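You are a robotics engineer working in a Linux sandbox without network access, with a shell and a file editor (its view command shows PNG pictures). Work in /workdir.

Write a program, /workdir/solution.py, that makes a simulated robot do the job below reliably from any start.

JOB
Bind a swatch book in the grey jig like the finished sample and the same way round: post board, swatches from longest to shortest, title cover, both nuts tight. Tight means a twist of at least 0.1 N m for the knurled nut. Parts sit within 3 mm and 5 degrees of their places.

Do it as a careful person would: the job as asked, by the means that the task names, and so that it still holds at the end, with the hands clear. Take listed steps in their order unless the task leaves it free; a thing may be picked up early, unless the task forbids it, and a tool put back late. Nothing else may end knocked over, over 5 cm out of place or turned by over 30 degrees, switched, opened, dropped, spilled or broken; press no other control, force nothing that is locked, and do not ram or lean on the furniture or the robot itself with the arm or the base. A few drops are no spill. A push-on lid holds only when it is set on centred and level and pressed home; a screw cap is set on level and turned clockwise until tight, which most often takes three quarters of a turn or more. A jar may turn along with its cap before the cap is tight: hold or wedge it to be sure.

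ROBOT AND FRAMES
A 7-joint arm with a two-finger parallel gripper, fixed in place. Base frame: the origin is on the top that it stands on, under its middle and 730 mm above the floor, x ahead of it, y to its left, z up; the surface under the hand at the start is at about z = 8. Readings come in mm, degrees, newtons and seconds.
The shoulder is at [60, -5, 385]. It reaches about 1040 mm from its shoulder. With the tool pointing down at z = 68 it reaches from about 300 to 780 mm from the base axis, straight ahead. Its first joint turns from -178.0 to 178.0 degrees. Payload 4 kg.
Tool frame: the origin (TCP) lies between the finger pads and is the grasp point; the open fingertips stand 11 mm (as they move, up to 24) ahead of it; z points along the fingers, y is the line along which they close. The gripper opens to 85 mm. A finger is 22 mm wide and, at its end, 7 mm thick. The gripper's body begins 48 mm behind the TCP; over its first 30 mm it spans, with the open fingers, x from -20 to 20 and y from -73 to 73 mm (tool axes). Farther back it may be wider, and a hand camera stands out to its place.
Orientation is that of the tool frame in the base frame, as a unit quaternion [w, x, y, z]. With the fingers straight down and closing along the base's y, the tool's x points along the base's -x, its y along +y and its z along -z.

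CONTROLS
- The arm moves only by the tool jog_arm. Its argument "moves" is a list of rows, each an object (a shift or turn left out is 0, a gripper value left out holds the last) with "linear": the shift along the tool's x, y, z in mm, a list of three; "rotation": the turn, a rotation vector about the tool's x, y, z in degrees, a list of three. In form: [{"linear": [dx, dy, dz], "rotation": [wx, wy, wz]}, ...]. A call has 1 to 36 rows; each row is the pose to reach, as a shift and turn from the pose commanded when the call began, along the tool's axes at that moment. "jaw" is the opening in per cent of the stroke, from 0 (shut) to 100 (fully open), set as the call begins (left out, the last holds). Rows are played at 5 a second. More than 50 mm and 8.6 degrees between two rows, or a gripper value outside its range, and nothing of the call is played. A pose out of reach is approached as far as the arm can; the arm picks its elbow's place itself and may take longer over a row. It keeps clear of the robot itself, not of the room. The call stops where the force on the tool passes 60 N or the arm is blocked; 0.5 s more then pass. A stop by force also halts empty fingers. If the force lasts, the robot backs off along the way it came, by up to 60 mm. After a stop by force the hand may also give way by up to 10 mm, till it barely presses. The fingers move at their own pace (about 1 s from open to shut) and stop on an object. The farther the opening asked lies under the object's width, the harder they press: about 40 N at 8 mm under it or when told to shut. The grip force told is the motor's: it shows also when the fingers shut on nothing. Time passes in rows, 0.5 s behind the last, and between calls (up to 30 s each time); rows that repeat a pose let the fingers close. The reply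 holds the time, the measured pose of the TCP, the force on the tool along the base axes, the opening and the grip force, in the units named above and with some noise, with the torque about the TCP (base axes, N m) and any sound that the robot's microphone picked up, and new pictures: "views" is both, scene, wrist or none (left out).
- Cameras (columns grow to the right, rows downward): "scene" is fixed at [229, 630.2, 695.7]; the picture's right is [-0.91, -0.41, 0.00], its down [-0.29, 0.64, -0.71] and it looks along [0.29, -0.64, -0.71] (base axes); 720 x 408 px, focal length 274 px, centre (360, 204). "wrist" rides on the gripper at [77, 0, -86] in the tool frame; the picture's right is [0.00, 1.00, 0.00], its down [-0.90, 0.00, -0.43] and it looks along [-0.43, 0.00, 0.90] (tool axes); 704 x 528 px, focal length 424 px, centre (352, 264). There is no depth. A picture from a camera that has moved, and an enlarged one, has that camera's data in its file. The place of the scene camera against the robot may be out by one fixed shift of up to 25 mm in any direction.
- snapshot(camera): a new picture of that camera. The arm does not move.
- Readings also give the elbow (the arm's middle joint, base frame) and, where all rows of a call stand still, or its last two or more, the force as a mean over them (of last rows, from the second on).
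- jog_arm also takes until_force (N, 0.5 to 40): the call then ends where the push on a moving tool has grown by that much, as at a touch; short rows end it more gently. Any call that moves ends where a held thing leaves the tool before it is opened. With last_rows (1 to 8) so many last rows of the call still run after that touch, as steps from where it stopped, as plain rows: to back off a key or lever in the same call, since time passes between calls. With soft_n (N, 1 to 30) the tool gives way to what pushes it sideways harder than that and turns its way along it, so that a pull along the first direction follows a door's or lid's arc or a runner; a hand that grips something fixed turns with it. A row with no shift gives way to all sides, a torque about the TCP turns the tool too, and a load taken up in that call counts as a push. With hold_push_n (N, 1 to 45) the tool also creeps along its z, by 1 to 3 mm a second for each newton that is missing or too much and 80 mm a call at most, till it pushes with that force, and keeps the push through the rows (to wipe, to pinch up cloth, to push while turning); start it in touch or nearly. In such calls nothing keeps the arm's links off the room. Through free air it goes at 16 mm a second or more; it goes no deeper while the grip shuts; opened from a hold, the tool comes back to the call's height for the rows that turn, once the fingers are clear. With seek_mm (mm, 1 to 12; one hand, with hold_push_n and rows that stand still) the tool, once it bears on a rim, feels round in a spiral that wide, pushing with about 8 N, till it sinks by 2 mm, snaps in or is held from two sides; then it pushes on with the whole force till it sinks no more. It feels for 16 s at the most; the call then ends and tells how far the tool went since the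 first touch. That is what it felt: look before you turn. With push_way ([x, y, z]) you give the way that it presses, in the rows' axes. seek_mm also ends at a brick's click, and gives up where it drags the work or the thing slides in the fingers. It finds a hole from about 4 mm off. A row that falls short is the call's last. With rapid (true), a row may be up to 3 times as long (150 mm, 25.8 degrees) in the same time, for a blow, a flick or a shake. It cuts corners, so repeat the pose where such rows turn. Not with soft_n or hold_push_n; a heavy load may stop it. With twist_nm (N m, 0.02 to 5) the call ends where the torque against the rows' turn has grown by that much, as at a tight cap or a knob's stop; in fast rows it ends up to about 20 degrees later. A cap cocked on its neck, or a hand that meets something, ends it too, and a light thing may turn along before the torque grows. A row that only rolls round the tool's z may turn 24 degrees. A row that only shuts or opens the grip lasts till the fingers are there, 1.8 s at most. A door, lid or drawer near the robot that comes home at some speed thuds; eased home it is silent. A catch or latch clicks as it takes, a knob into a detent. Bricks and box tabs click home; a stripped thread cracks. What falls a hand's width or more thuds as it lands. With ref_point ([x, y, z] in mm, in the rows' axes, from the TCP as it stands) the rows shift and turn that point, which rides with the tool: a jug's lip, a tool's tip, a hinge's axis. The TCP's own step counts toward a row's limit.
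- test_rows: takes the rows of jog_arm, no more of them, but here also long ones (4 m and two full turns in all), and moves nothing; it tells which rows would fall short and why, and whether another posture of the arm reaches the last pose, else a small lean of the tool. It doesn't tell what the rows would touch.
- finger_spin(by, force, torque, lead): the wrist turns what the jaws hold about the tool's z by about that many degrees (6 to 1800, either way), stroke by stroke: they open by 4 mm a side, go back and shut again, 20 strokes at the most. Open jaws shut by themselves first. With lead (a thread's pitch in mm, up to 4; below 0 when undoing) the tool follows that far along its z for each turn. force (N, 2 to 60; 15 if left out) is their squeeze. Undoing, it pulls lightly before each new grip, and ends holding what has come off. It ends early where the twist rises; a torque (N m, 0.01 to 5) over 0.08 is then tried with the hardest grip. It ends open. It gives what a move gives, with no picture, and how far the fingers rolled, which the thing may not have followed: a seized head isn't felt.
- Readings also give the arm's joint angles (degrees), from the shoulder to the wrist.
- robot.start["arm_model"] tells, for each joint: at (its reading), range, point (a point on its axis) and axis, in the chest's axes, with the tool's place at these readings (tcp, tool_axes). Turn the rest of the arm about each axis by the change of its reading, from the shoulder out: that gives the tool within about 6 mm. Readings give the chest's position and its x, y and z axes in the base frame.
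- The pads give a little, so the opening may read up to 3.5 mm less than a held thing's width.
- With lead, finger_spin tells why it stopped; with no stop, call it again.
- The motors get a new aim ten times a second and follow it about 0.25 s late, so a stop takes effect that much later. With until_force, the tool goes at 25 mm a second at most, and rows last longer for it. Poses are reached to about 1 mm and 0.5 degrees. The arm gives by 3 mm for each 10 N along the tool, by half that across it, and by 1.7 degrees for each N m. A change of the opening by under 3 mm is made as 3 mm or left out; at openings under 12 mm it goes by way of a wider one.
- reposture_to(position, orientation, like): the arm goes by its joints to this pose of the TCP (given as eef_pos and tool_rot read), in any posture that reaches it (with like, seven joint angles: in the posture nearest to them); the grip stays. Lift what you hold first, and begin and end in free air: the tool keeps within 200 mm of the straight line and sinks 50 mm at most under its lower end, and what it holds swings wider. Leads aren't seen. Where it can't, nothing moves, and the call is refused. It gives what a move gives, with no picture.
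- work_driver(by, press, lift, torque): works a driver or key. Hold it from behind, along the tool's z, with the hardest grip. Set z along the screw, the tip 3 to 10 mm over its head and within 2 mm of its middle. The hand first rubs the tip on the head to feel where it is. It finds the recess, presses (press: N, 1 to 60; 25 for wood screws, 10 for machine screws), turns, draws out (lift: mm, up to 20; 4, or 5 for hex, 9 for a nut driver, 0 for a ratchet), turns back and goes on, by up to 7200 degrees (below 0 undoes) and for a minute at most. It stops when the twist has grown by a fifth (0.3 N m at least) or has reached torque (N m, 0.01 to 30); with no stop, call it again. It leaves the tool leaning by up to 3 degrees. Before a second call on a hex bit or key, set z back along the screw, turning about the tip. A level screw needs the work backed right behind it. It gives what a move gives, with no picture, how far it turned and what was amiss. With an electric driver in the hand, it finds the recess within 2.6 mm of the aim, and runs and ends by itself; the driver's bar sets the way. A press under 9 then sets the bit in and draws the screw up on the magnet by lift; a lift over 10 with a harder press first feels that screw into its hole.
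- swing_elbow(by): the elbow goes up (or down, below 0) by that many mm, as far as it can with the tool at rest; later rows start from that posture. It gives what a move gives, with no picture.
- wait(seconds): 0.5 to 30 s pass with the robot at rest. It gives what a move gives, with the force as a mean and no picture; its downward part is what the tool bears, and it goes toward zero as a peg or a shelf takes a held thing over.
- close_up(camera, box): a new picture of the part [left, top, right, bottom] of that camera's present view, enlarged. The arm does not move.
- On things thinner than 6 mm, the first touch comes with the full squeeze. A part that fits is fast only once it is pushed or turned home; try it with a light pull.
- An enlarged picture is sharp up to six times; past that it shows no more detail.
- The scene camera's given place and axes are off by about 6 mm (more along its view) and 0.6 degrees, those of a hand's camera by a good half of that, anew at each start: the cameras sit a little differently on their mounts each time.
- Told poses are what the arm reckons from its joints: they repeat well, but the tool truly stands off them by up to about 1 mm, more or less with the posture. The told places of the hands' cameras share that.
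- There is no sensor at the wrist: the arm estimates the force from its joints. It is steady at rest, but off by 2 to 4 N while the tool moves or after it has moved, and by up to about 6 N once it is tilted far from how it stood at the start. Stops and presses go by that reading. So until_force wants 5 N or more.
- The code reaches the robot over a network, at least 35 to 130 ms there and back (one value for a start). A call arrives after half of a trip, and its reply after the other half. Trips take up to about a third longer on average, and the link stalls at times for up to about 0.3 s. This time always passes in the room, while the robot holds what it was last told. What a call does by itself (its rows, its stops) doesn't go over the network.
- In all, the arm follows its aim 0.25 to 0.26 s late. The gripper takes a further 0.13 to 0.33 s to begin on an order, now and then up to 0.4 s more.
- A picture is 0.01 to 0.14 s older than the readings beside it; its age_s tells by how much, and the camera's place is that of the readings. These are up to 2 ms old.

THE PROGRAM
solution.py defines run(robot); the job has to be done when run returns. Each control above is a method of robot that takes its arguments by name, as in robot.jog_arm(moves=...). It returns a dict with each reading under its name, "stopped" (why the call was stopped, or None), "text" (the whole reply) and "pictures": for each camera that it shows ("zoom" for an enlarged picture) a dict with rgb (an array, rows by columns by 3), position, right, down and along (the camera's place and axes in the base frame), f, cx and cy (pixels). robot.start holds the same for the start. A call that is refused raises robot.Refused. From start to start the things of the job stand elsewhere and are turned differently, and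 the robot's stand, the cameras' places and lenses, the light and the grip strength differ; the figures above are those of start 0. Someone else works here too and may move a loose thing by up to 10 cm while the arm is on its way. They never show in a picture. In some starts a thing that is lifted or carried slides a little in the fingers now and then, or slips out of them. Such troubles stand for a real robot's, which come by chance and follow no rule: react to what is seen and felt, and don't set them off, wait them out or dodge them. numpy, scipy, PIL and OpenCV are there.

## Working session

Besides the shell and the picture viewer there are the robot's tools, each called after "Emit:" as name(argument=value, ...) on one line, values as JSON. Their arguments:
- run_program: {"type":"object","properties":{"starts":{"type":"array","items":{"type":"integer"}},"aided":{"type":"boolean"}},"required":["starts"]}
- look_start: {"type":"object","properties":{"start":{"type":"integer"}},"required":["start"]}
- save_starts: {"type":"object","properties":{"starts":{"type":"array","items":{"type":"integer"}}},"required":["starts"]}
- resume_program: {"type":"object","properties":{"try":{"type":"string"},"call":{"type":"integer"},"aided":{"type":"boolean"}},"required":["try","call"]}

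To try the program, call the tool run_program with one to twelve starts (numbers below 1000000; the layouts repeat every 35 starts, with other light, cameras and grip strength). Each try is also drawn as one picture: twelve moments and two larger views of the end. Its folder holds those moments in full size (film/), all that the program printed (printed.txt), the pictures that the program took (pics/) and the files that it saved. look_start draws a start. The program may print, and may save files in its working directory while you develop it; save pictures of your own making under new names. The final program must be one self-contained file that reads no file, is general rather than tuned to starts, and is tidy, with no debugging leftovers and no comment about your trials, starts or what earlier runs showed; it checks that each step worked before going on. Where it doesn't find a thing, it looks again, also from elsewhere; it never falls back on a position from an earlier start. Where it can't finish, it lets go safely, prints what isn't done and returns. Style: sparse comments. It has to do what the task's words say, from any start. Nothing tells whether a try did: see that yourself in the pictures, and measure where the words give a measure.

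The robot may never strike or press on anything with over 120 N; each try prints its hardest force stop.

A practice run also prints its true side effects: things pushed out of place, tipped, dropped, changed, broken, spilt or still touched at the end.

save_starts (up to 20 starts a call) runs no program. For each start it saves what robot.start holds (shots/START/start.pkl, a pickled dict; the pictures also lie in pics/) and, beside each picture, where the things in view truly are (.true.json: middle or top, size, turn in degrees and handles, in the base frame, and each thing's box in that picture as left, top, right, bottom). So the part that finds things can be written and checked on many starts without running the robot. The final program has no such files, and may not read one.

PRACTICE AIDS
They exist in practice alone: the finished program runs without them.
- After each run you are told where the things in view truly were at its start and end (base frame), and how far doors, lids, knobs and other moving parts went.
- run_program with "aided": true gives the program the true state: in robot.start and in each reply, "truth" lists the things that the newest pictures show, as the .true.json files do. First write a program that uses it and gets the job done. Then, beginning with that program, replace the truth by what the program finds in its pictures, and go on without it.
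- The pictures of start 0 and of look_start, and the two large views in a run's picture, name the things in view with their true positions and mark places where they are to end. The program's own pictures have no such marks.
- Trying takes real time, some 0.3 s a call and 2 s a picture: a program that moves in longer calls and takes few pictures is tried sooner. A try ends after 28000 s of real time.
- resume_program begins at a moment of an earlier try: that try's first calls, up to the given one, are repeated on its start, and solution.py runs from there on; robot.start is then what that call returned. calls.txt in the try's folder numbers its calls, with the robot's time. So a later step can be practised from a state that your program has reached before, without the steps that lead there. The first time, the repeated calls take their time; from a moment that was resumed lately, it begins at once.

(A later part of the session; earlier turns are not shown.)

```bash
cd /workdir && sed -n 1,380p src/g_job.py
```

```text
# ---------------------------------------------------------------- the job

HOVER = 125.0
CARRY = 84.0
TRIES = 10
RECOIL = 2.0
BLOCKED = 40.0
NUT_OPENING = 30.0
NUT_LIFT = 20.0
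THREAD_START = POST_TOP - 2.6
TWIST = 0.25
TURNING_LEAN = 45.0
NUDGES = ((0, 0), (0, 0), (-1, 0), (0, 1), (0, -1), (1, 0))


def end_grips(name):
    """Grips near one end of a plate that lean towards the other, each with its drawback."""
    length, grips = PLATES[name][0], []
    for way, inset, lean, ahead in grid([1, -1], [20, 28], [24, 29, 34], [1, -1]):
        tip = (HEAD - length / 2 - way * (length / 2 - inset), 0, 11 * np.sin(np.radians(lean)) - 1.5)
        grip = frame(tip, down(0 if way == ahead else 180, ahead * lean))
        grips.append((backed(grip, tip_ahead(WIDTH)), 0.1 * inset + 0.2 * abs(lean - 29)))
    return grips


def tipping(name, grip):
    """Tool poses that hold a plate level, then stand it on its far edge and lay it down over that edge.

    They are given in a frame on that edge. On the way down the plate swivels between the pads.
    """
    length, thickness = PLATES[name]
    by_head = grip[0, 3] > HEAD - length / 2
    tool = inv(flat(HEAD - length * by_head, 0, thickness, 180 * by_head)) @ grip
    pinch = np.array([apply(tool, tip_ahead(WIDTH) * UP)[0] - 7, 0, -thickness / 2])
    arc = [frame(turn("y", angle) @ pinch, turn("y", 96 - 50 * ramp(angle, 112, 168))) @ frame(-pinch) @ tool
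           for angle in np.arange(96.0, 169.0, 4.0)]
    return [frame(arc[0][:3, 3] + (70, 0, 45), tool[:3, :3])] + arc


def nut_depth(nut):
    """How far a nut reaches below its middle."""
    tilt = np.radians(tilt_of(nut))
    return NUT_H / 2 * np.cos(tilt) + (NUT_R - 0.2) * np.sin(tilt)


def nut_take(nut, yaw, pitch):
    """The tool's pose for taking a nut, with the fingers' lower corner just above what it lies on."""
    lean = np.sin(np.radians(pitch))
    tip = nut[:3, 3] + turn("z", yaw) @ (11 * lean ** 3, 0, 2.5 + 10 * abs(lean) - nut_depth(nut))
    return backed(frame(tip, down(yaw, pitch)), tip_ahead(2 * NUT_R))


def lowest_finger(grip):
    """How far the fingers stay above the underside of the nut that they hold."""
    return apply(grip, [(x, 0, tip_ahead(2 * NUT_R)) for x in (-11, 11)])[:, 2].min() + NUT_H / 2


def fit_for_post(grip):
    return -34 < lean_of(grip) < 39 and lowest_finger(grip) > -1.0


class Job(Bench):
    def __init__(self, robot):
        super().__init__(robot)
        self.troubles = (Trouble, robot.Refused)
        self.tight = []
        self.way_back = None
        self.failed = []
        self.round = 0

    def tried(self, take):
        """The drawback of a grip that is like one that failed."""
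        return sum(15 for T in self.failed if apart(T, take)[0] < 10 and apart(T, take)[1] < 35)

    def fail(self, take, reason):
        self.failed.append(take)
        raise Trouble(reason)

    def lift(self, by):
        take = self.way_back = self.arm.aim
        self.arm.move(raised(take, 8), raised(take, by), step=15)

    def let_go(self, opening):
        self.way_back = None
        self.arm.grip(opening)
        self.arm.move(raised(self.arm.aim, 15), step=8)

    # ------------------------------------------------------------ flat parts

    def plate_grips(self, name):
        """Grips, each with its drawback. A plate that slopes sideways may be taken with the hand upright."""
        if name == BOARD:
            return [(frame((*PINS[1], 38), down(yaw, pitch)), 0.2 * abs(pitch))
                    for yaw in range(-180, 180, 15) for pitch in (0, -12, 12)]
        if self.face_down:
            return end_grips(name)
        slope = np.degrees(np.arcsin(self.plates[name][2, 1]))
        rolls = -slope * np.array([0, 0.5, 1, 1.3]) if 2.5 < abs(slope) < 25 else [0]
        grips = []
        for shift, pitch, roll in grid([0, 6, -6, 20, -20, 34, -34], range(-40, 41, 4), rolls):
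            tip = (HEAD - PLATES[name][0] / 2 + shift, 0, abs(np.sin(np.radians((pitch, roll)))) @ (5, -WIDTH / 2) - 1)
            grips.append((backed(frame(tip, turn("x", roll) @ down(0, pitch)), tip_ahead(WIDTH)),
                          0.1 * abs(pitch) + 0.2 * abs(roll) + 0.05 * abs(shift) + 3 * (abs(shift) > 7)))
        return grips

    def slats(self, view, points, name):
        """The share of the points that lie over a wooden rest, going by the colour beside the plate named."""
        return share([view], "wood", points * (1, 1, 0) + 4 * UP, SHAPES[name].solids(self.plates[name]))

    def choose_grip(self, name, view=None):
        """The best grip, and its drawback."""
        arm, pose = self.arm, self.plates[name]
        goal = raised(self.book, LEVEL[name])
        solids = self.obstacles(pose[:3, 3], plate=name)
        hand = hand_points(30 if name == BOARD else 66)
        tips = grid(np.linspace(-11, 11, 5), [-39, -34, 34, 39], [tip_ahead(WIDTH)])
        swept = grid(np.linspace(-12, 12, 7), [-41, -36, -31, 31, 36, 41], [tip_ahead(WIDTH)])
        options = []
        for grip, cost in self.plate_grips(name):
            take, put = pose @ grip, (pose if self.face_down else goal) @ grip
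            strain = arm.strain(take, backed(take, HOVER), put, raised(put, 60))
            cost += 8 * strain + 100 * (strain > 1) + 0.01 * (abs(arm.roll_of(take)) + abs(arm.roll_of(put)))
            options.append((cost + self.tried(take), grip))

        def surcharge(grip):
            cost = 4 * np.clip(2 - clearance(apply(pose @ grip, hand), solids), 0, 8)
            if name != BOARD:
                shallow = pose @ raised(grip, PLATES[name][1] - 1.2)
                ends = apply(shallow, tips)
                cost += 2 * max(0, -1 - clearance(apply(pose @ grip, tips), [TABLE]))
                cost += BLOCKED * (clearance(ends, solids + [TABLE]) < -1 or clearance(apply(shallow, hand), solids) < -0.5)
                if view is not None and ends[:, 2].min() < REST_TOP - 1:
                    cost += np.clip(250 * (self.slats(view, apply(shallow, swept), name) - 0.03), 0, BLOCKED)
            return cost

        cost, grip = cheapest(options, surcharge)
        say("grip", name, show(grip), round(cost, 1))  #D
        return grip, cost

    def drag_clear(self, name, view, again):
        """Draws a plate that cannot be gripped where it lies into the open, under the shut fingers."""
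        arm, pose, (length, thickness) = self.arm, self.plates[name], PLATES[name]
        solids = self.obstacles(pose[:3, 3], plate=name)
        middle = apply(pose, (HEAD - length / 2, 0, thickness))
        face = apply(pose, grid(np.linspace(HEAD - length, HEAD, 15), np.linspace(-27, 27, 7), [thickness]))
        sides = np.r_[-47:-30:4, 31:48:4]
        room = apply(levelled(pose, 0), grid(HEAD - length / 2 + np.linspace(-16, 16, 5), sides, [4]))
        downhill = pose[:3, 2] * (1, 1, 0)
        steep = tilt_of(pose) > 25

        def drawback(shift):
            way = np.vstack([face + t * shift for t in (0.25, 0.5, 0.75, 1)])
            end = np.vstack([face * (1, 1, 0) + 2 * UP, room]) + shift
            wood = 80 * self.slats(view, room + shift, name) + 120 * self.slats(view, way[way[:, 2] < 12], name)
            return (10 * max(0, -clearance(way, solids)) + np.clip(10 - clearance(end, solids), 0, 25) + wood
                    + 0.05 * max(0, norm((middle + shift - self.centre)[:2]) - 180))

        shifts = [size * way for size in (25, 40, 60, 85, 110) for way in ring(1.0, 24)]
        shift = cheapest([(0.06 * norm(s) - (90 if steep else 25) * downhill @ unit(s), s) for s in shifts], drawback)[1]
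        # Pressing low spares a rest under the plate, but the fingers slide off a slope unless they press high.
        height_cost = -0.6 if steep or again else 0.5
        options = []
        for along, across, roll, pitch in grid([0, -20, 20], range(-18, 19, 6), range(-90, 91, 30), [0, -15, 15, -30, 30]):
            spot = apply(pose, (HEAD - length / 2 + along, across, thickness))
            T = backed(frame(spot, down(arm.bearing(spot) + roll, pitch)), tip_ahead(0))
            strain = arm.strain(T, frame(shift) @ T, raised(T, 60))
            options.append((0.1 * norm(spot - middle) + height_cost * spot[2] + 0.2 * abs(pitch) + 0.01 * abs(roll)
                            + 6 * strain + 100 * (strain > 1), T))
        hand = hand_points(0)
        T = cheapest(options, lambda T: 4 * np.clip(3 - clearance(apply(T, hand), solids), 0, 10))[1]
        say("drag", show(T), shift)  #D
        arm.move(raised(T, max(arm.aim[2, 3] - T[2, 3], 60)), opening=0, hold=4)
        arm.move(raised(T, 32 if steep else 20))
        if arm.feel(raised(T, -12)):
            way = (T[:3, :3].T @ -UP).tolist()
            arm.play(arm.rows_to([frame(shift) @ arm.aim], 3.2), hold_push_n=8.0, push_way=way)
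            arm.aim = raised(arm.aim, arm.pose[2, 3] - arm.aim[2, 3])
            self.plates[name] = frame(shift) @ pose
        arm.move(raised(arm.aim, 30))
        self.locate_plate(name)

    def approach_plate(self, name):
        """Looks at the plate from above till it lies where it was last seen; returns the grip to take."""
        arm, length, drags = self.arm, PLATES[name][0], 0
        for _ in range(6):
            expected = self.plates[name]
            grip, cost = self.choose_grip(name)
            above = expected @ grip
            if cost >= BLOCKED:
                middle = apply(expected, (HEAD - length / 2, 0, 20))
                above = frame(middle, down(arm.bearing(middle) + np.clip(arm.roll_of(above), -100, 100), 10))
            arm.rise(TRAVEL)
            view = arm.look(backed(above, HOVER), opening=66)
            fit = refit_plate(name, expected, view, ASKEW if name == BOARD else LYING, ASKEW, self.sample_solids(),
                              self.face_down)
            if fit.quality < GOOD:
                other = self.sight_plate(name, view, apply(expected, (HEAD - length / 2, 0, 0)), 130)
                fit = other if other and other.quality > fit.quality else fit
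            if fit.quality < FAIR:
                self.locate_plate(name)
                continue
            say("hover", name, show(fit.pose), round(fit.quality, 2))  #D
            self.plates[name] = fit.pose
            self.face_down = self.round > 0 and untitled(view, fit.pose) if name == COVER else fit.face_down
            grip, cost = self.choose_grip(name, view)
            if name != BOARD and (cost >= BLOCKED or len(self.failed) >= 2):
                self.failed = []
                self.drag_clear(name, view, drags % 2)
                drags += 1
            elif apart(fit.pose, expected)[0] < 6 and apart(fit.pose, expected)[1] < 5:
                return grip
        raise Trouble(f"the {name} cannot be reached")

    def pick_plate(self, name):
        """Takes a swatch by its long edges, or the board by its inner post; returns the grip."""
        arm, thickness = self.arm, PLATES[name][1]
        opening, width, gap = (30.0, 2 * POST_R, 38) if name == BOARD else (66.0, WIDTH, 14)
        grip = self.approach_plate(name)
        pose = self.plates[name]
        view = arm.look(backed(pose @ grip, 85), backed(pose @ grip, gap + 9), opening=opening)
        fit = refit_plate(name, pose, view, ASKEW if name == BOARD else LYING, ASKEW, (), self.face_down)
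        say("close", name, show(fit.pose), round(fit.quality, 2))  #D
        if fit.quality < 0.3:
            raise Trouble(f"the {name} has moved")
        pose = self.plates[name] = fit.pose if tilt_of(fit.pose) > 1 else levelled(fit.pose, fit.pose[2, 3])
        # The fingertips move ahead as they shut, so the open ones feel that much deeper.
        reach = tip_ahead(width) - tip_ahead(opening)
        arm.move(backed(pose @ grip, gap))
        take = arm.trimmed(pose @ grip)
        if arm.feel(backed(take, -reach), step=3.0):
            short = max(0.0, reach - RECOIL - offset(take, arm.aim)[2])
            if short > (10 if name == BOARD else thickness - 0.8):
                self.fail(pose @ grip, f"something is in the way beside the {name}")
            take = backed(take, short)
        arm.move(take, free=False)
        arm.grip(max(0.0, width - 5.5))
        if not arm.holds() or abs(arm.opening - width + 0.8) > 2.5:
            self.fail(pose @ grip, f"the fingers missed the {name}")
        grip = inv(pose) @ arm.pose
        self.lost = self.plates.pop(name)
        self.lift(max(CARRY - pose[2, 3], 30))
        return grip

    def held_plate(self, name, grip, view):
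        """The grip as it is now."""
        firm = firmness(1.0, (1, 1, 2)) if name == BOARD else GRIPPED
        loose = firmness(5, 12) if name == BOARD else SLID
        fit = refit_plate(name, view.tool @ inv(grip), view, firm, loose)
        say("held", name, show(inv(fit.pose) @ view.tool), round(fit.quality, 2))  #D
        if not self.arm.holds() or fit.quality < 0.3:
            raise Trouble(f"the {name} is not properly in the fingers")
        return inv(fit.pose) @ view.tool

    def free_lane(self, length, poses):
        """A frame on the table with that much room along its x, where the tool poses given in it are easy."""
        arm, solids = self.arm, self.obstacles(self.jig[:3, 3])
        lane = grid(np.linspace(-10, length + 10, 12), range(-45, 46, 15), [4])
        hand = np.vstack([apply(T, hand_points(66)[::5]) for T in poses])
        options = []
        for x, y, way in grid(range(-180, 181, 20), range(-130, 131, 20), range(85, 276, 19)):
            middle = self.jig[:3, 3] + (x, y, 0)
            spot = flat(*middle, arm.bearing(middle) + way) @ frame((-length / 2, 0, 0))
            strain = arm.strain(*[spot @ T for T in poses])
            options.append((8 * strain + 100 * (strain > 1) + 0.02 * np.hypot(x, y), spot))

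        def surcharge(spot):
            cost = 3 * np.clip(6 - clearance(apply(spot, lane), solids), 0, 30)
            if cost < 15:
                cost += 3 * np.clip(10 - clearance(apply(spot, hand), solids), 0, 30)
                return cost + 40 * share([self.overview], "wood", apply(spot, lane))
            return cost + 130

        cost, spot = cheapest(options, surcharge)
        say("lane", show(spot), round(cost, 1))  #D
        return spot

    def turn_over(self, name, grip):
        arm, poses = self.arm, tipping(name, grip)
        spot = self.free_lane(PLATES[name][0], [poses[k] for k in (0, 1, 6, -1)])
        level, upright, *arc = [spot @ T for T in poses]
        arm.rise(level[2, 3])
        arm.move(level, raised(upright, 45), raised(upright, 20), step=25, swing=6)
        self.way_back = None
        arm.feel(raised(upright, -20))
        say("foot", arm.aim[2, 3] - upright[2, 3])  #D
        arm.play([raised(T, arm.aim[2, 3] - upright[2, 3]) for T in arc], until_force=25)
        self.let_go(70)

    def lay_board(self, grip):
        arm = self.arm
        grip = self.held_plate(BOARD, grip, arm.look(raised(self.book, CARRY - JIG_TOP) @ grip, step=25))
        view = arm.look(raised(self.book, 18) @ grip, step=25)
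        grip = self.held_plate(BOARD, grip, view)
        fit = refit_jig(self.jig, [view], SHAPES[BOARD].solids(view.tool @ inv(grip)))
        say("jig", show(fit.pose), fit.quality)  #D
        if fit.quality > 0.5 and apart(fit.pose, self.jig)[0] < (12 if self.round else 3):
            self.jig = levelled(fit.pose if self.round else between(self.jig, fit.pose, 0.5), 0)
            self.book = self.jig @ BOARD_IN_JIG
        arm.move(arm.trimmed(raised(self.book, 10) @ grip), hold=1)
        arm.feel(arm.trimmed(raised(self.book, -1.5) @ grip), step=1.5)
        self.let_go(30)

    def bring_beside(self, name, grip):
        """Carries a plate round the book to its open side; returns the view from there."""
        x, y, _ = (inv(self.book) @ self.arm.aim @ inv(grip))[:3, 3]
        ends = np.clip(x, -195, PLATES[name][0] + 21)
        way = [(ends, 80)] * bool(y < 80 and ends != x) + [(-30, 80), (-30, 62)]
        poses = [self.book @ frame((*place, CARRY - JIG_TOP)) @ grip for place in way]
        return self.arm.look(*[T for T in poses[:-1] if self.arm.strain(T) < 1], poses[-1], step=30)

    def thread(self, name, grip):
        arm = self.arm
        view = self.bring_beside(name, grip)
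        grip = self.held_plate(name, grip, view)
        book = self.sight_posts(view, SHAPES[name].solids(view.tool @ inv(grip)))
        arm.move(raised(book, POST_TOP + 18) @ grip, step=20)
        for dx, dy in NUDGES:
            aim = book @ frame((dx, dy, 0))
            grip = self.held_plate(name, grip, arm.look(raised(aim, POST_TOP + 6) @ grip, step=15))
            arm.move(arm.trimmed(raised(aim, POST_TOP + 3) @ grip), hold=1)
            arm.feel(arm.trimmed(raised(aim, POST_TOP - 6) @ grip), step=1.5)
            view = arm.look(free=False)
            grip = self.held_plate(name, grip, view)
            heights = apply(inv(book) @ view.tool @ inv(grip), np.c_[PINS, (0, 0)])[:, 2]
            say("holes at", heights, show(inv(book) @ view.tool @ inv(grip)))  #D
            if heights.max() < POST_TOP - 3.2:
                break
            arm.move(raised(arm.aim, 10))
        else:
            raise Trouble(f"the {name} does not go onto the posts")
        self.way_back = None
        self.plates[name] = raised(book, LEVEL[name])
        for force in (6.0, 12.0):
            left = (arm.pose @ inv(grip))[2, 3] - JIG_TOP - LEVEL[name]
            if left > 4 or force == 6:
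                arm.feel(raised(arm.aim, -left - 0.5), force, step=2.5)
        say("left", (arm.pose @ inv(grip))[2, 3] - JIG_TOP - LEVEL[name])  #D
        self.let_go(66)

    def press(self, point, level):
        """Pushes on the book with shut fingers; tells whether they met it at that level."""
        arm = self.arm
        arm.rise(110)
        T = self.book @ frame((*point, level + tip_ahead(0)), down(0))
        arm.move(frame((*T[:2, 3], arm.aim[2, 3]), T[:3, :3]), opening=0, hold=5)
        arm.move(raised(T, POST_TOP + 8 - level))
        arm.feel(raised(T, -2), 12.0)
        say("pressed", arm.pose[2, 3] - T[2, 3])  #D
        met = abs(arm.pose[2, 3] - T[2, 3]) < 1.3
        arm.rise(110)
        return met

    def seated(self, name):
        """Looks whether the plate lies in its place, and presses it home if it hangs."""
        goal = raised(self.book, LEVEL[name])
        length, thickness = PLATES[name]
        slack = 1.0
        for again in (False, True, True):
            self.arm.rise(100)
            view = self.arm.look(goal @ frame((HEAD - length / 2, 0, 100), down(0, 8)), opening=STROKE)
            fit = refit_plate(name, goal, view, firmness(1.0, 0.5), ASKEW)
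            step = offset(goal, fit.pose) / slack
            say("seated", name, show(inv(goal) @ fit.pose), round(fit.quality, 2))  #D
            if fit.quality * slack > FAIR and norm(step[:2]) < 2.2 and -2.0 < step[2] < 1.6 and tilt_of(fit.pose) < 1.8:
                if name == BOARD:
                    self.book = levelled(fit.pose, JIG_TOP)
                return True
            if fit.quality < GOOD:
                fit = self.sight_plate(name, view, goal[:3, 3], 100) or fit
            if fit.quality > FAIR and not self.is_bound(fit.pose):
                self.plates[name] = fit.pose
                if not self.in_book(name):
                    return False
            elif again:
                self.plates.pop(name, None)
                return False
            # What the fingers have felt at its level need not be seen as exactly.
            slack = 1.6 if self.press((-57, 0) if name == BOARD else (0, -13), LEVEL[name] + thickness) else 1.0
        return False
```

```bash
cd /workdir && sed -n 381,730p src/g_job.py
```

```text
    def in_book(self, name):
        pins = apply(inv(self.book) @ self.plates[name], np.c_[PINS, (0, 0)])
        return norm(pins[:, :2] - PINS, axis=1).max() < 3.5 and pins[:, 2].max() < (8 if name == BOARD else POST_TOP)

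    def bind(self, name):
        if name not in self.plates:
            self.locate_plate(name)
        if name == BOARD:
            if not self.in_book(name) or self.round:
                self.lay_board(self.pick_plate(name))
        elif not self.in_book(name):
            grip = self.pick_plate(name)
            if self.face_down:
                self.turn_over(name, grip)
                raise Trouble(f"the {name} lay face down")
            self.thread(name, grip)
        if not self.seated(name):
            raise Trouble(f"the {name} does not lie in its place")
        self.plates.pop(name, None)
        self.bound.append(name)

    # ------------------------------------------------------------ nuts

    def nut_takes(self, nut):
        yaws = self.arm.bearing(nut[:3, 3]) + np.arange(-150, 151, 10)
        if tilt_of(nut) > 10:
            yaws = np.degrees(np.arctan2(nut[1, 2], nut[0, 2])) + np.array([0, 180])
        return [nut_take(nut, yaw, pitch) for yaw, pitch in grid(yaws, range(-36, 37, 4))]

    def choose_take(self, nut, view=None, takes=None):
        arm, solids = self.arm, self.obstacles(nut[:3, 3], nut=nut)
        hand = hand_points(NUT_OPENING)
        tips = grid(np.linspace(-12, 12, 7), [-24, -20, -16, -13, 13, 16, 20, 24], [tip_ahead(NUT_OPENING) - 4])
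        options = []
        for take in takes or self.nut_takes(nut):
            strain = arm.strain(take, backed(take, 60), backed(take, HOVER - 15))
            options.append((6 * strain + 100 * (strain > 1) + 0.25 * abs(lean_of(take)) + 0.01 * abs(arm.roll_of(take))
                            + self.tried(take), take))

        def surcharge(take):
            cost = 3 * np.clip(4 - clearance(apply(take, hand), solids), 0, 12)
            cost += sum(10 * max(0, 3 - clearance(apply(backed(take, by), hand), solids)) for by in (28, 45, 60))
            return cost + (0 if view is None else 30 * share([view], "wood", apply(take, tips), [nut_solid(nut)]))

        cost, take = cheapest(options, surcharge)
        say("nut take", show(take), round(cost, 1))  #D
        return take

    def pick_nut(self):
        """Takes a loose nut; returns the grip."""
        arm = self.arm
        self.false_nuts = []
        if self.round or not self.nuts:
            self.locate_nut()
        for _ in range(6):
            expected = self.nuts[0]
            arm.rise(TRAVEL)
            view = arm.look(backed(self.choose_take(expected), HOVER - 15), opening=66)
            self.nuts.pop(0)
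            fit = refit_loose_nut(expected, view)
            say("hover nut", show(fit.pose), round(fit.quality, 2))  #D
            if fit.quality > 0.6:
                nut = fit.pose
                self.note_nuts([nut])
                take = self.choose_take(nut, view)
                shallow = apply(raised(take, nut_depth(nut) - 2), hand_points(NUT_OPENING))
                if tilt_of(nut) < 70 or clearance(shallow, self.obstacles(nut[:3, 3], nut=nut)) > 0.5:
                    return self.take_nut(take)
                self.free_nut(nut)
                continue
            self.lost = expected
            nearby = self.sight_nuts(view, expected[:3, 3], 130)
            self.false_nuts.append(expected[:3, 3])
            if not nearby:
                self.locate_nut()
        raise Trouble("the nut is not where it was seen")

    def hover_over(self, take, opening):
        above = backed(take, 60)
        self.arm.move(raised(above, max(self.arm.aim[2, 3] - above[2, 3], 0)), above, opening=opening)

    def free_nut(self, nut):
        """Takes a nut that has rolled against something by its faces, and sets it down in the open."""
        arm, solids = self.arm, self.obstacles(nut[:3, 3], nut=nut)
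        way = unit(np.cross(nut[:3, 2], UP))
        way = max((way, -way), key=lambda way: clearance(nut[None, :3, 3] + 25 * way, solids))
        yaws = np.degrees(np.arctan2(way[1], way[0])) + np.arange(-30, 31, 15)
        take = self.choose_take(nut, takes=[frame(turn("z", yaw) @ (6, 0, 0)) @ nut_take(nut, yaw + about, pitch)
                                            for yaw, about, pitch in grid(yaws, [0, 180], range(-24, 25, 8))])
        self.hover_over(take, 26)
        arm.move(backed(take, 28), hold=1)
        arm.feel(arm.trimmed(take), step=2.5)
        arm.grip(NUT_H - 5.5)
        there = frame(40 * way) @ arm.aim
        arm.move(raised(arm.aim, 12), raised(there, 12), step=10)
        arm.feel(there)
        self.let_go(26)
        self.nuts[0] = frame(40 * way) @ nut

    def grasp_nut(self, take):
        arm = self.arm
        arm.grip(2 * NUT_R - 5.5)
        if not arm.holds() or abs(arm.opening - 19) > 2.5:
            self.fail(take, "the fingers missed the nut")

    def take_nut(self, take):
        arm, nut = self.arm, self.nuts[0]
        self.hover_over(take, NUT_OPENING + 6)
        fit = refit_loose_nut(nut, arm.look(backed(take, 28)))
        say("close nut", show(fit.pose), round(fit.quality, 2))  #D
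        if fit.quality < FAIR:
            raise Trouble("the nut has moved")
        nut = self.nuts[0] = fit.pose
        yaw = heading(take)
        if tilt_of(nut) > 10:
            yaw += wrap(2 * (np.degrees(np.arctan2(nut[1, 2], nut[0, 2])) - yaw)) / 2
        take = nut_take(nut, yaw, lean_of(take))
        arm.move(backed(take, 26), opening=NUT_OPENING, hold=2)
        if arm.feel(arm.trimmed(take), step=2.5) and arm.aim[2, 3] - take[2, 3] > nut_depth(nut) - 1.5:
            self.fail(take, "something is in the way beside the nut")
        self.grasp_nut(take)
        # The nut's frame is set square to the fingers, with z up or else away from the camera.
        axis = turn("z", -yaw) @ nut[:3, 2]
        tipped = (np.degrees(np.arctan2(axis[0], axis[2])) + 135) % 180 - 135
        grip = inv(frame(nut[:3, 3], turn("z", yaw) @ turn("y", tipped))) @ arm.pose
        self.nuts.pop(0)
        self.lift(NUT_LIFT)
        return grip

    def route(self, goal):
        """Tool poses that take a held nut to goal, no higher than the things on the way ask for."""
        arm = self.arm
        hand = hand_points(2 * NUT_R)
        way = [arm.aim] + arm.rows_to([goal], 20)
        height, poses = arm.aim[2, 3], []
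        for T, ahead in zip(way, way[1:]):
            solids = self.obstacles(ahead[:3, 3]) + [(frame(REST_TOP * UP), *TABLE[1:])]
            while height < TRAVEL and clearance(apply(raised(ahead, height - ahead[2, 3]), hand), solids) < 12:
                height += 4
            poses.append(raised(T, height - T[2, 3]))
        return poses + [raised(goal, max(0, height - goal[2, 3])), goal]

    def held_nut(self, grip, view):
        """The grip as it is now, as far as the view can tell."""
        nut, seen = view.tool @ inv(grip), True
        if abs(facing(view, nut)) > 0.3:
            fit = refit_nut(nut, view, firmness((2, 0.3, 1.0), (0.1, 1.0, 0.1)), firmness((8, 0.5, 6), (1, 20, 0.1)))
            nut, seen = fit.pose, fit.quality > 0.35
            say("held nut", show(inv(fit.pose) @ view.tool), round(fit.quality, 2))  #D
        if not (seen and self.arm.holds()):
            raise Trouble("the nut is not properly in the fingers")
        return inv(nut) @ view.tool

    def best_yaw(self, place, *tools):
        """The frame at that place, turned so that the tool poses given in it are easy and clear."""
        solids = self.obstacles(place) + [TABLE]
        hand = np.vstack([apply(T, hand_points(NUT_OPENING)) for T in tools])
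        options = []
        for yaw in range(-180, 180, 15):
            spot = flat(*place, yaw_of(self.book) + yaw)
            strain = self.arm.strain(*[raised(spot @ T, by) for T in tools for by in (0, 40)])
            options.append((6 * strain + 100 * (strain > 1) + 0.01 * abs(self.arm.roll_of(spot @ tools[0])), spot))
        high = hand[hand[:, 2] > 8]
        cost, spot = cheapest(options, lambda spot: 3 * np.clip(6 - clearance(apply(spot, high), solids), 0, 30))
        say("yaw", show(spot), round(cost, 1))  #D
        return spot

    def regrip_nut(self, grip):
        """Sets the nut on the cover, flat or on its side, and swings the loosened fingers round it towards upright."""
        arm, lean = self.arm, lean_of(grip)
        quarters = np.sign(lean) * ((abs(lean) + 35) // 90)
        rest = frame((NUT_R if quarters % 2 else NUT_H / 2) * UP, turn("y", 90 * quarters))
        leans = (-TURNING_LEAN, 0, TURNING_LEAN) if quarters else (0,)
        spot = self.best_yaw(apply(self.book, (0, 8, BOOK_TOP)), rest @ grip, *[nut_take(rest, 0, a) for a in leans])
        nut = spot @ rest
        grip = self.held_nut(grip, arm.look(*self.route(raised(nut, NUT_LIFT) @ grip), step=25, swing=6))
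        arm.move(raised(nut, 6) @ grip, step=8)
        arm.feel(arm.trimmed(raised(nut, -1.5) @ grip), step=1.5)
        self.way_back = None
        arm.grip(2 * NUT_R + 6)
        takes = [nut_take(nut, yaw_of(spot), a) for a in np.linspace(lean_of(arm.aim), -TURNING_LEAN * np.sign(quarters), 12)]
        arm.move(*takes, swing=5)
        arm.move(arm.trimmed(takes[-1]), hold=1)
        self.grasp_nut(takes[-1])
        grip = inv(nut) @ arm.pose
        self.lift(NUT_LIFT)
        return grip

    def set_nut(self, k, grip):
        """Lowers the nut onto the post; returns the grip, and the nut's pose if the thread has caught it."""
        arm = self.arm
        post = self.best_yaw(apply(self.book, (*PINS[k], THREAD_START + NUT_H / 2)), grip)
        tip = POST_TOP - THREAD_START
        view = arm.look(*self.route(raised(post, CARRY - JIG_TOP - THREAD_START) @ grip), step=25)
        grip = self.held_nut(grip, view)
        book = self.sight_posts(view, [nut_solid(view.tool @ inv(grip))] + self.screwed_solids())
        post[:2, 3] = apply(book, (*PINS[k], 0))[:2]
        for dx, dy in NUDGES:
            aim = frame((dx, dy, 0)) @ post
            grip = self.held_nut(grip, arm.look(raised(aim, tip + 5) @ grip, step=15))
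            if not fit_for_post(grip):
                return grip, None
            arm.move(arm.trimmed(raised(aim, tip + 2) @ grip), hold=1)
            # A nut that the thread has caught would lift the book with it.
            way_back, self.way_back = self.way_back, None
            arm.feel(arm.trimmed(raised(aim, -4.5) @ grip), step=1.2)
            view = arm.look(free=False)
            grip = self.held_nut(grip, view)
            nut = view.tool @ inv(grip)
            say("nut at", show(inv(post) @ nut))  #D
            if -2.4 < nut[2, 3] - post[2, 3] < tip - 0.9:
                return grip, nut
            arm.move(raised(arm.aim, 14), step=5)
            self.way_back = way_back
            if nut[2, 3] < post[2, 3]:
                # It slid down the post: the thread only starts from the nut's other face.
                return frame(rotation=turn("y", 180)) @ grip, None
        raise Trouble("the nut does not go onto the post")

    def start_nut(self, k, grip):
        for _ in range(9):
            if fit_for_post(grip):
                grip, nut = self.set_nut(k, grip)
                if nut is not None:
                    self.let_go(NUT_OPENING + 4)
                    return nut
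            grip = self.regrip_nut(grip)
        raise Trouble("the thread does not take the nut")

    def sight_screwed(self, k):
        """The pose of the nut on this post, or None if there is none."""
        seat = self.book @ frame((*PINS[k], BOOK_TOP + NUT_H / 2))
        self.arm.rise(105)
        views = [self.arm.look(seat @ frame((x, 0, 62), down(0)), opening=60) for x in (-45, 0)]
        fit = max((NutFit(raised(seat, z), views, firmness((2, 2, 3), 0.3), 1.0) for z in (0, 2, 4, 6)),
                  key=lambda fit: fit.score("rim"))
        say("screwed", show(inv(seat) @ fit.pose), round(fit.score("rim"), 2))  #D
        return fit.pose if fit.score("rim") > FAIR and norm((fit.pose - seat)[:2, 3]) < 3 else None

    def gap_under(self, nut):
        return nut[2, 3] - NUT_H / 2 - JIG_TOP - BOOK_TOP

    def reach_for(self, nut, roll=0.0):
        arm = self.arm
        T = nut_take(levelled(nut, nut[2, 3] - min(self.gap_under(nut), 0)), arm.bearing(nut[:3, 3]) + roll, 0)
        self.unwind()
        arm.rise(T[2, 3] + 22)
        arm.move(raised(T, 22), opening=NUT_OPENING + 4, hold=2)
        arm.move(raised(T, 14))
        if arm.feel(arm.trimmed(T)) and arm.aim[2, 3] > T[2, 3] + 3:
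            raise Trouble("something is in the way beside the post")

    def run_down(self, nut):
        """Spins the nut until it resists; tells whether it did."""
        self.reach_for(nut)
        for _ in range(2 + int(max(self.gap_under(nut), 0) / 2)):
            self.arm.spin(1800, TWIST)
            if self.arm.reply["stopped"]:
                return True
        return False

    def take_off(self, nut):
        """Unscrews a nut that does not run down; returns the grip."""
        arm = self.arm
        self.reach_for(nut)
        for _ in range(5):
            arm.spin(-1800, 1.0)
            if arm.holds():
                arm.move(raised(arm.aim, NUT_LIFT), step=5)
                return nut_take(np.eye(4), 0, 0)
        raise Trouble("the nut does not come off the post")

    def screw_on(self, k):
        nut = self.sight_screwed(k) if self.round else None
        for anew in (False, False, True, False):
            if nut is None or anew:
                nut = self.start_nut(k, self.pick_nut() if nut is None else self.take_off(nut))
            resists = self.run_down(nut)
            self.let_go(NUT_OPENING + 4)
            nut = self.sight_screwed(k)
            if nut is not None and resists and self.gap_under(nut) < 2.2:
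                self.screwed[k] = nut
                return
        raise Trouble("the nut does not screw down")

    def snug(self, k):
        """Twists with the hardest grip until the pads slide over the knurling."""
        arm = self.arm
        self.reach_for(self.screwed[k], -20)
        arm.grip(0)
        if not arm.holds():
            raise Trouble("the fingers missed the nut")
        arm.move(arm.aim @ flat(0, 0, 0, 50), free=False, swing=3)
        self.let_go(NUT_OPENING + 4)
        self.tight.append(k)

    # ------------------------------------------------------------ the whole

    def recover(self):
        """Puts back what the hand holds, and brings the hand up."""
        arm = self.arm
        arm.aim = arm.pose
        if arm.holds() and self.way_back is not None:
            arm.rise(self.way_back[2, 3] + 70)
            arm.move(raised(self.way_back, arm.aim[2, 3] - self.way_back[2, 3]), raised(self.way_back, 30), step=25)
            arm.feel(self.way_back)
        self.lost = arm.pose
        if arm.holds():
            self.let_go(min(STROKE, arm.opening + 12))
        self.way_back = None
        arm.move(backed(arm.aim, 20), step=10)
        arm.rise(TRAVEL)

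    def attempt(self, step, *arguments):
        self.failed = []
        for self.round in range(TRIES):
            try:
                self.unwind()
                return step(*arguments)
            except self.troubles as trouble:
                reason = trouble
                say("TROUBLE", arguments, trouble)  #D
            for _ in range(3):
                with suppress(*self.troubles):
                    self.recover()
                    break
        raise Trouble(reason)

    def work(self):
        self.attempt(self.survey)
        for name in PLATES:
            self.attempt(self.bind, name)
        for step in (self.screw_on, self.snug):
            for k in (0, 1):
                self.attempt(step, k)
        self.arm.move(raised(self.arm.aim, 100))


def run(robot):
    job = Job(robot)
    try:
        job.work()
        print("The swatch book is bound and both nuts are tight.")
    except job.troubles as trouble:
        left = [name for name in PLATES if name not in job.bound] + ["nut"] * (2 - len(job.tight))
        print(f"Stopped because {trouble}. Not done: {', '.join(left)}.")
```

```bash
cd /workdir && cat src/d_find.py
```

```text
# ---------------------------------------------------------------- finding things

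FAIR = 0.45
GOOD = 0.7


class Plan:
    """A view laid out flat in square cells at the level z, to try a pattern at every place."""

    def __init__(self, view, centre, radius, z, cell, border, solids=()):
        self.view, self.cell, self.z = view, cell, z
        self.border = int(border / cell) + 2
        coarse = grid(*[c + np.linspace(-radius, radius, 41) for c in centre[:2]], [z])
        coarse = coarse[view.shows(coarse) & (norm(coarse - view.eye, axis=1) < 3 * (view.eye[2] - z))]
        coarse = coarse if len(coarse) else np.array([centre])
        margin = self.border * cell + radius / 20
        axes = [np.arange(low - margin, high + margin + cell, cell)
                for low, high in zip(coarse.min(0)[:2], coarse.max(0)[:2])]
        self.places = grid(*axes, [0]).reshape(len(axes[0]), len(axes[1]), 3)
        self.blur = max(0.3, 0.35 * cell * view.focal / norm(view.eye - (*centre[:2], z)) - 0.2)
        self.shown = self.lay(view.clear_of(solids), z) > 0.99

    def lay(self, image, z):
        return self.view.sample(cv2.GaussianBlur(image, (0, 0), self.blur), self.view.project(self.places + z * UP))

    def layer(self, image, z=None, unseen=0.45):
        return np.where(self.shown, self.lay(image, self.z if z is None else z), np.float32(unseen))

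    def edge_layers(self):
        """Evidence of an edge for each of twelve directions of its normal."""
        signal = self.lay(self.view.signal, self.z)
        dx, dy = (cv2.Sobel(signal, cv2.CV_32F, *order, scale=0.25) for order in ((0, 1), (1, 0)))
        xx, yy, xy = (dx * dx).sum(2), (dy * dy).sum(2), (dx * dy).sum(2)
        power = xx + yy + 1e-3
        strength = power / (power + max(9.0, 3 * self.view.noise) ** 2)
        strength *= (power / cv2.dilate(power, np.ones((3, 3)))) ** 0.15
        sound = cv2.erode(self.shown.astype(np.uint8), np.ones((3, 3))) > 0
        layers = []
        for angle in np.radians(np.arange(12) * 15.0):
            c, s = float(np.cos(angle)), float(np.sin(angle))
            share = (c * c * xx + s * s * yy + 2 * c * s * xy) / power
            layers.append(np.where(sound, strength * share ** 6, np.float32(0.4)))
        return layers

    def at(self, layer, point=(0, 0)):
        i, j = (self.border + int(round(p / self.cell)) for p in point[:2])
        rows, columns = np.array(layer.shape[:2]) - 2 * self.border
        return layer[i:i + rows, j:j + columns]

    def mean(self, layer, points):
        return sum(self.at(layer, p) for p in points) / np.float32(len(points))

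    def best(self, score_at, yaws, count, least, spacing=12.0):
        """The best places as (x, y, yaw, score)."""
        top = chosen = None
        for yaw in yaws:
            score = score_at(yaw)
            if top is None:
                top, chosen = score, np.full(score.shape, float(yaw))
            else:
                chosen[score > top] = yaw
                top = np.maximum(top, score)
        places, found = self.at(self.places)[..., :2], []
        while len(found) < count and top.max() > least:
            index = np.unravel_index(top.argmax(), top.shape)
            found.append((*places[index], chosen[index], float(top[index])))
            top[norm(places - places[index], axis=2) < spacing] = 0
        return found


def outlines(view, name, size, centre, radius, z, solids, slack=0):
    """Places where the view shows a rectangle of that size in the named thing's colour."""
    half = np.array(size) / 2
    plan = Plan(view, centre, radius, z, 2.0, norm(half), solids)
    edges = [cv2.dilate(layer, np.ones((1 + 2 * slack,) * 2)) for layer in plan.edge_layers()]
    colour = plan.layer(cv2.blur(likeness(view.colours, name), (3, 3)))
    sides = [(grid([s * half[0]], np.linspace(-0.85, 0.85, 7) * half[1], [0]), 0) for s in (1, -1)]
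    sides += [(grid(np.linspace(-0.92, 0.92, 11) * half[0], [s * half[1]], [0]), 90) for s in (1, -1)]
    inside = grid(np.linspace(-0.85, 0.85, 6) * half[0], np.linspace(-0.75, 0.75, 3) * half[1], [0])

    def score_at(yaw):
        R = turn("z", yaw).T
        score = plan.mean(colour, inside @ R) ** 2
        for points, normal in sides:
            score *= 0.1 + plan.mean(edges[int(round((yaw + normal) / 15)) % 12], points @ R)
        return score

    return plan.best(score_at, np.arange(0, 180, 3), 4, 0.012)


def share(views, name, points, solids=()):
    """How well the colour at these points suits the thing named."""
    values = [v.sample(likeness(v.colours, name), v.project(points))[v.shows(points, solids)] for v in views]
    return float(np.concatenate(values).sum() / (sum(map(len, values)) + 1))


# How far a fitted pose may stray, as firmness of its shifts and turns.
LYING = firmness((20, 20, 1.5), (0.5, 0.3, 10))
ASKEW = firmness((20, 20, 6.0), (8, 5, 10))
GRIPPED = firmness((3, 0.3, 0.8), (0.2, 1.0, 0.3))
SLID = firmness((20, 2, 6), (4, 15, 4))


class PlateFit(Fit):
    def __init__(self, name, guess, views, prior, error, solids=(), face_down=False):
        super().__init__((BACKS if face_down else SHAPES)[name], guess, views, prior, error, solids)
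        length, thickness = PLATES[name]
        self.face_down = face_down
        self.quality = 0.0
        if min(self.count("left", "right"), self.count("head", "tail"), self.count("hole", "post")) >= 10:
            sides = [self.score(tag) if self.count(tag) > 8 else 0.45 for tag in ("head", "tail", "left", "right")]
            face = grid(np.linspace(HEAD - length + 5, HEAD - 5, 12), [-24, -21, -9, 24], [thickness])
            colour = share(views, name, apply(self.pose, face), solids)
            self.quality = np.prod(np.array(sides) + 0.05) ** 0.25 * np.sqrt((self.score("hole", "post") + 0.05) * colour)
        if self.quality > 0.3: note("plate", name, "BACK" * int(face_down), show(self.pose), round(self.quality, 2), [round(self.score(t), 2) for t in ("head", "tail", "left", "right", "hole", "post")], round(colour, 2))  #D


def refit_plate(name, guess, view, firm, loose, solids=(), face_down=False):
    """Fits a plate near guess, and lets it stray farther only where that fits clearly better."""
    best = PlateFit(name, guess, [view], firm, 1.5, solids, face_down)
    for error in (2.0, 5.0, 9.0):
        if best.quality < 0.8:
            fit = PlateFit(name, guess, [view], loose, error, solids, face_down)
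            best = fit if fit.quality > max(best.quality + 0.06, 0.55) else best
    return best


def untitled(view, T):
    """Whether the cover at T is seen to be blank where its title should be."""
    points = apply(T, grid(range(-35, 36), range(-2, 22), [PLATES[COVER][1]]))
    light = view.sample(view.signal[..., 0], view.project(points[view.shows(points)]))
    say("title", len(light), len(light) and np.percentile(light, (20, 90)))  #D
    return len(light) > 500 and np.percentile(light, 90) + 20 < 1.45 * (np.percentile(light, 20) + 20)


def find_plate(name, views, centre, radius, solids, askew=False, z=REST_TOP, roll=0.0, either_way=False):
    """The best fit of a plate, sought in the first view and fitted to all, or None."""
    length, thickness = PLATES[name]
    middle = frame((length / 2 - HEAD, 0, 0))
    about = inv(middle) @ flat(0, 0, 0, 180) @ middle
    # A plate's shape fits onto a longer one's face far better than the other way round.
    rivals = {other: 0.85 if PLATES[other][0] > length else 1 for other in SWATCHES if abs(PLATES[other][0] - length) == 10}
    prior = ASKEW if askew else LYING
    best = None
    size = (length, WIDTH * np.cos(np.radians(roll)))
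    found = outlines(views[0], name, size, centre, radius, z + thickness, solids, 2 * askew)
    for guess in [frame((x, y, z), turn("z", yaw) @ turn("x", a)) for x, y, yaw, _ in found for a in {roll, -roll}]:
        T = Fit(SHAPES[name], guess @ middle, views, prior, 5.0 if askew else 2.5, solids).pose
        for face_down, guess in product((False, True)[:1 + either_way], (T, T @ about)):
            fit = PlateFit(name, guess, views, prior, 2.0, solids, face_down)
            if fit.quality > (best.quality if best else FAIR) + 0.1 * face_down and all(
                    PlateFit(other, fit.pose, views, prior, 2.0, solids, face_down).quality < most * fit.quality
                    for other, most in rivals.items()):
                best = fit
        if best and best.quality > GOOD:
            break
    return best


class JigFit(Fit):
    def __init__(self, guess, views, solids, error):
        super().__init__(JIG, levelled(guess, 0), views, firmness((20, 20, 0.7), (0.15, 0.1, 10)), error, solids)
        self.quality = np.sqrt(self.score("plate") * self.score("stop")) * (self.count("stop") > 30)


def refit_jig(guess, views, solids):
    """The jig's edges lie close together, so a fit may settle a few mm off: it is begun from several places."""
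    shifts = [(x, 0, 0) for x in (0, -3, 3, -6, 6, -9, 9)] + [(0, y, 0) for y in (-4, 4, -8, 8)]
    return max((JigFit(guess @ frame(shift), views, solids, 1.5) for shift in shifts), key=lambda fit: fit.quality)


def find_jig(views, centre, radius, solids):
    best, pose = 0.42, None
    for view in views:
        for x, y, yaw, _ in outlines(view, "jig", (196, 79), centre, radius, JIG_TOP, solids):
            fit = refit_jig(JigFit(flat(x, y, 0, yaw), views, solids, 3.0).pose, views, solids)
            note("jig", show(fit.pose), round(_, 3), round(fit.score("plate"), 2), round(fit.score("stop"), 2))  #D
            if fit.quality > best and fit.count("stop") > 100 and abs(fit.pose[2, 3]) < 2.5:
                best, pose = fit.quality, fit.pose
            if best > 0.6:
                return pose
    return pose


def find_sample(views, centre, radius):
    """Finds the sample by the row of coloured swatch ends behind its cover."""
    view = views[0]
    plan = Plan(view, centre, radius, SAMPLE_BASE + 20, 2.5, 125)
    stripes = []
    for name in (*SWATCHES, COVER):
        length, thickness = PLATES[name]
        along = [-40, -15, 15, 40] if name == COVER else [HEAD - length + 3, HEAD - length + 7]
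        layer = plan.layer(likeness(view.colours, name), SAMPLE_BASE + LEVEL[name] + thickness, 0.3)
        stripes.append((layer, grid(along, [-21, 0, 21], [0])))

    def score_at(yaw):
        R = turn("z", yaw).T
        return np.prod([0.15 + plan.mean(layer, points @ R) for layer, points in stripes], 0) ** (1 / len(stripes))

    for x, y, yaw, _ in plan.best(score_at, np.arange(0, 360, 6), 1, 0.55):
        fit = Fit(BOOKS[COVER], flat(x, y, SAMPLE_BASE, yaw), views, firmness((8, 8, 1), (0.2, 0.2, 6)), 4.0)
        note("sample", show(fit.pose), round(_, 2), round(fit.score(), 2))  #D
        return fit.pose
    return None


def find_ledge(views, centre, beyond):
    """Boxes for the longest raised straight edge that lies outside the points given, as of a sill."""
    rays, eyes = [], []
    for view in views:
        lines = cv2.createLineSegmentDetector().detect(np.clip(view.signal[..., 0], 0, 255).astype(np.uint8))[0]
        for ends in [] if lines is None else lines.reshape(-1, 2, 2):
            ray = np.c_[(ends - view.centre) / view.focal, (1, 1)] @ view.pose[:3, :3].T
            if norm(ends[0] - ends[1]) > 60 and ray[:, 2].max() < -0.3 and view.sample(view.room, ends.mean(0)) > 2:
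                rays.append(ray / ray[:, 2:])
                eyes.append(view.eye)
    rays, eyes = np.reshape(rays, (-1, 2, 3)), np.reshape(eyes, (-1, 1, 3))
    best, solids = 600.0, []
    for z in np.arange(12.0, 120.0, 2.0):
        ends = (eyes + rays * (z - eyes[..., 2:]) - centre)[..., :2]
        lengths = norm(ends[:, 1] - ends[:, 0], axis=1)
        for a, b in ends[lengths > 150]:
            normal = unit(b - a)[::-1] * (1, -1)
            normal *= np.sign(normal @ a)
            weights = lengths * np.clip(1 - (abs((ends - a) @ normal).max(1) / 3) ** 2, 0, 1)
            if (weights.sum() > best and normal @ a < 450 and np.ptp(eyes[weights > 0], axis=0).max() > 50
                    and ((beyond - centre)[:, :2] @ normal).max() < normal @ a):
                T = flat(*(centre[:2] + a), 0, np.degrees(np.arctan2(normal[1], normal[0])))
                best = weights.sum()
                solids = [(T, (-1, -2e3, z - 2), (500, 2e3, z + 40)), (T, (90, -2e3, 0), (500, 2e3, 900))]
    return solids


UPRIGHT = firmness((6, 6, 0.6), 0.1)
ON_SIDE = firmness((0.6, 6, 6), (12, 0.1, 0.1))
LEANING = firmness(6, (15, 15, 0.1))


def knurling(view, T):
    """How clearly the side of a nut at T shows ridges along its axis, from 0 to 1."""
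    eye = apply(inv(T), view.eye)
    arc = ring(NUT_R, 90)
    arc = arc[(int(np.degrees(np.arctan2(eye[1], eye[0])) / 4) + np.arange(-13, 14)) % 90]
    light = view.sample(view.signal[..., 0], view.project(apply(T, arc[:, None] + grid([0], [0], range(-3, 4)))))
    across, along = (abs(np.diff(light, axis=k)).mean() for k in (0, 1))
    return float(ramp(across / (along + 1), 0.7, 1.8))


def facing(view, T):
    """How squarely the upper face of a nut at T looks at the camera, from -1 to 1."""
    return unit(apply(inv(T), view.eye))[2]


def plain(view, T):
    """Whether the upper face of a nut at T would be of one colour, as lettering is not."""
    face = np.vstack([ring(radius, 24) for radius in (5.3, 6.6, 7.9)]) + NUT_H / 2 * UP
    colours = view.sample(view.signal, view.project(apply(T, face)))
    usual = np.median(colours, 0)
    return np.percentile(norm(colours - usual, axis=1), 75) < 0.19 * (usual[0] + 20)


class NutFit(Fit):
    def __init__(self, guess, views, prior, error, solids=()):
        super().__init__(NUT, guess, views, prior, error, solids)
        square, signs = facing(views[0], self.pose), [0.0]
        if abs(square) > 0.25 and self.count("hole") >= 10:
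            face = apply(self.pose, ring(6.5, 16) + np.sign(square) * NUT_H / 2 * UP)
            signs.append(np.sqrt(self.score("hole")) * (0.85 + 0.15 * share(views, "brass", face, solids)))
        if abs(square) < 0.55 and self.count("post") >= 10:
            brass = ramp(share(views, "brass", apply(self.pose, ring(7.0, 24)), solids), 0.0, 0.5)
            signs.append(np.sqrt(self.score("post")) * brass * (0.4 + 0.6 * knurling(views[0], self.pose)))
        self.quality = np.sqrt(self.score("rim")) * max(signs) * (self.count("rim") >= 16)
        if self.quality > 0.4: note("nut", show(self.pose), round(self.quality, 2), round(self.score("rim"), 2), np.round(signs, 2))  #D


def refit_nut(guess, view, firm, loose, solids=()):
    best = NutFit(guess, [view], firm, 1.5, solids)
    for error in (1.5, 3.0, 5.0):
        if best.quality < 0.85:
            fit = NutFit(guess, [view], loose, error, solids)
            best = fit if fit.quality > max(best.quality + 0.06, FAIR) and apart(guess, fit.pose)[0] < 15 else best
    return best


def refit_loose_nut(guess, view, solids=()):
    if tilt_of(guess) < 70:
        return refit_nut(guess, view, UPRIGHT, LEANING, solids)
    # A fit may lock onto a ridge, and the nut may have rolled.
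    fits = [NutFit(guess @ frame((0, y, 0)), [view], ON_SIDE, 1.5, solids) for y in (0, -2, 2, -4, 4, -7, 7)]
    return max(fits, key=lambda fit: fit.quality)


def find_nuts(view, centre, radius, solids, level=0.0, leaning=False):
    """Fits of the nuts that lie face up at that level."""
    plan = Plan(view, centre, radius, level + NUT_H, 1.0, 16, solids)
    edges = [cv2.dilate(layer, np.ones((1 + 2 * leaning,) * 2)) for layer in plan.edge_layers()]
    light = plan.layer(view.colours[2], unseen=0.0)
    brass = plan.layer(cv2.dilate(likeness(view.colours, "brass"), np.ones((3, 3))), unseen=0.0)

    def round_edge(size):
        return sum(plan.at(edges[k % 12], p) for k, p in enumerate(ring(size, 24))) / 24

    def score_at(_):
        face = plan.mean(light, ring(6.5, 12))
        darker = ramp((face - plan.mean(light, ring(1.2, 4))) / (face + 0.02), 0.0, 0.3)
        tint = np.maximum(plan.mean(brass, ring(6.5, 12)), 0.7 * ramp(face, 0.85, 1.0))
        return round_edge(NUT_R) * round_edge(HOLE_R + 0.3) ** 0.5 * darker ** 0.5 * tint

    found = []
    for x, y, _, _ in plan.best(score_at, [0], 6, 0.2):
        leans = [turn("z", yaw) @ turn("y", 25) for yaw in range(0, 360, 60)] if leaning else [np.eye(3)]
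        fits = [NutFit(frame((x, y, level + NUT_H), R) @ frame(-NUT_H / 2 * UP), [view],
                       LEANING if leaning else UPRIGHT, 1.5, solids) for R in leans]
        found.append(max(fits, key=lambda fit: fit.quality))
    return [fit for fit in found if (fit.quality > 0.65 and plain(view, fit.pose) if leaning else fit.quality > 0.55)]


def find_tipped_nuts(view, centre, radius, solids, level=0.0):
    """Fits of the nuts that lie on their side at that level."""
    plan = Plan(view, centre, radius, level + NUT_R, 1.5, 20, solids)
    brass = likeness(view.colours, "brass")
    light = view.signal[..., 0]
    ridged = ramp(cv2.blur(abs(light - cv2.GaussianBlur(light, (0, 0), 1.5)), (5, 5)), 2.0, 7.0)
    brass, ridged = plan.layer(brass, unseen=0.0), plan.layer(ridged, unseen=0.0)
    inside = np.vstack([ring(2.0, 4), ring(5.0, 10)])

    def score_at(_):
        return plan.mean(brass, inside) * plan.mean(ridged, inside) * (1 - 0.8 * plan.mean(brass, ring(17, 16)))

    found = []
    for x, y, _, _ in plan.best(score_at, [0], 5, 0.2, 16.0):
        fits = [NutFit(frame((x, y, level + NUT_R), turn("z", yaw) @ turn("y", 90)), [view], ON_SIDE, 2.5, solids)
                for yaw in range(0, 180, 15)]
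        found.append(refit_loose_nut(max(fits, key=lambda fit: fit.quality).pose, view, solids))
    return [fit for fit in found if fit.quality > GOOD]
```

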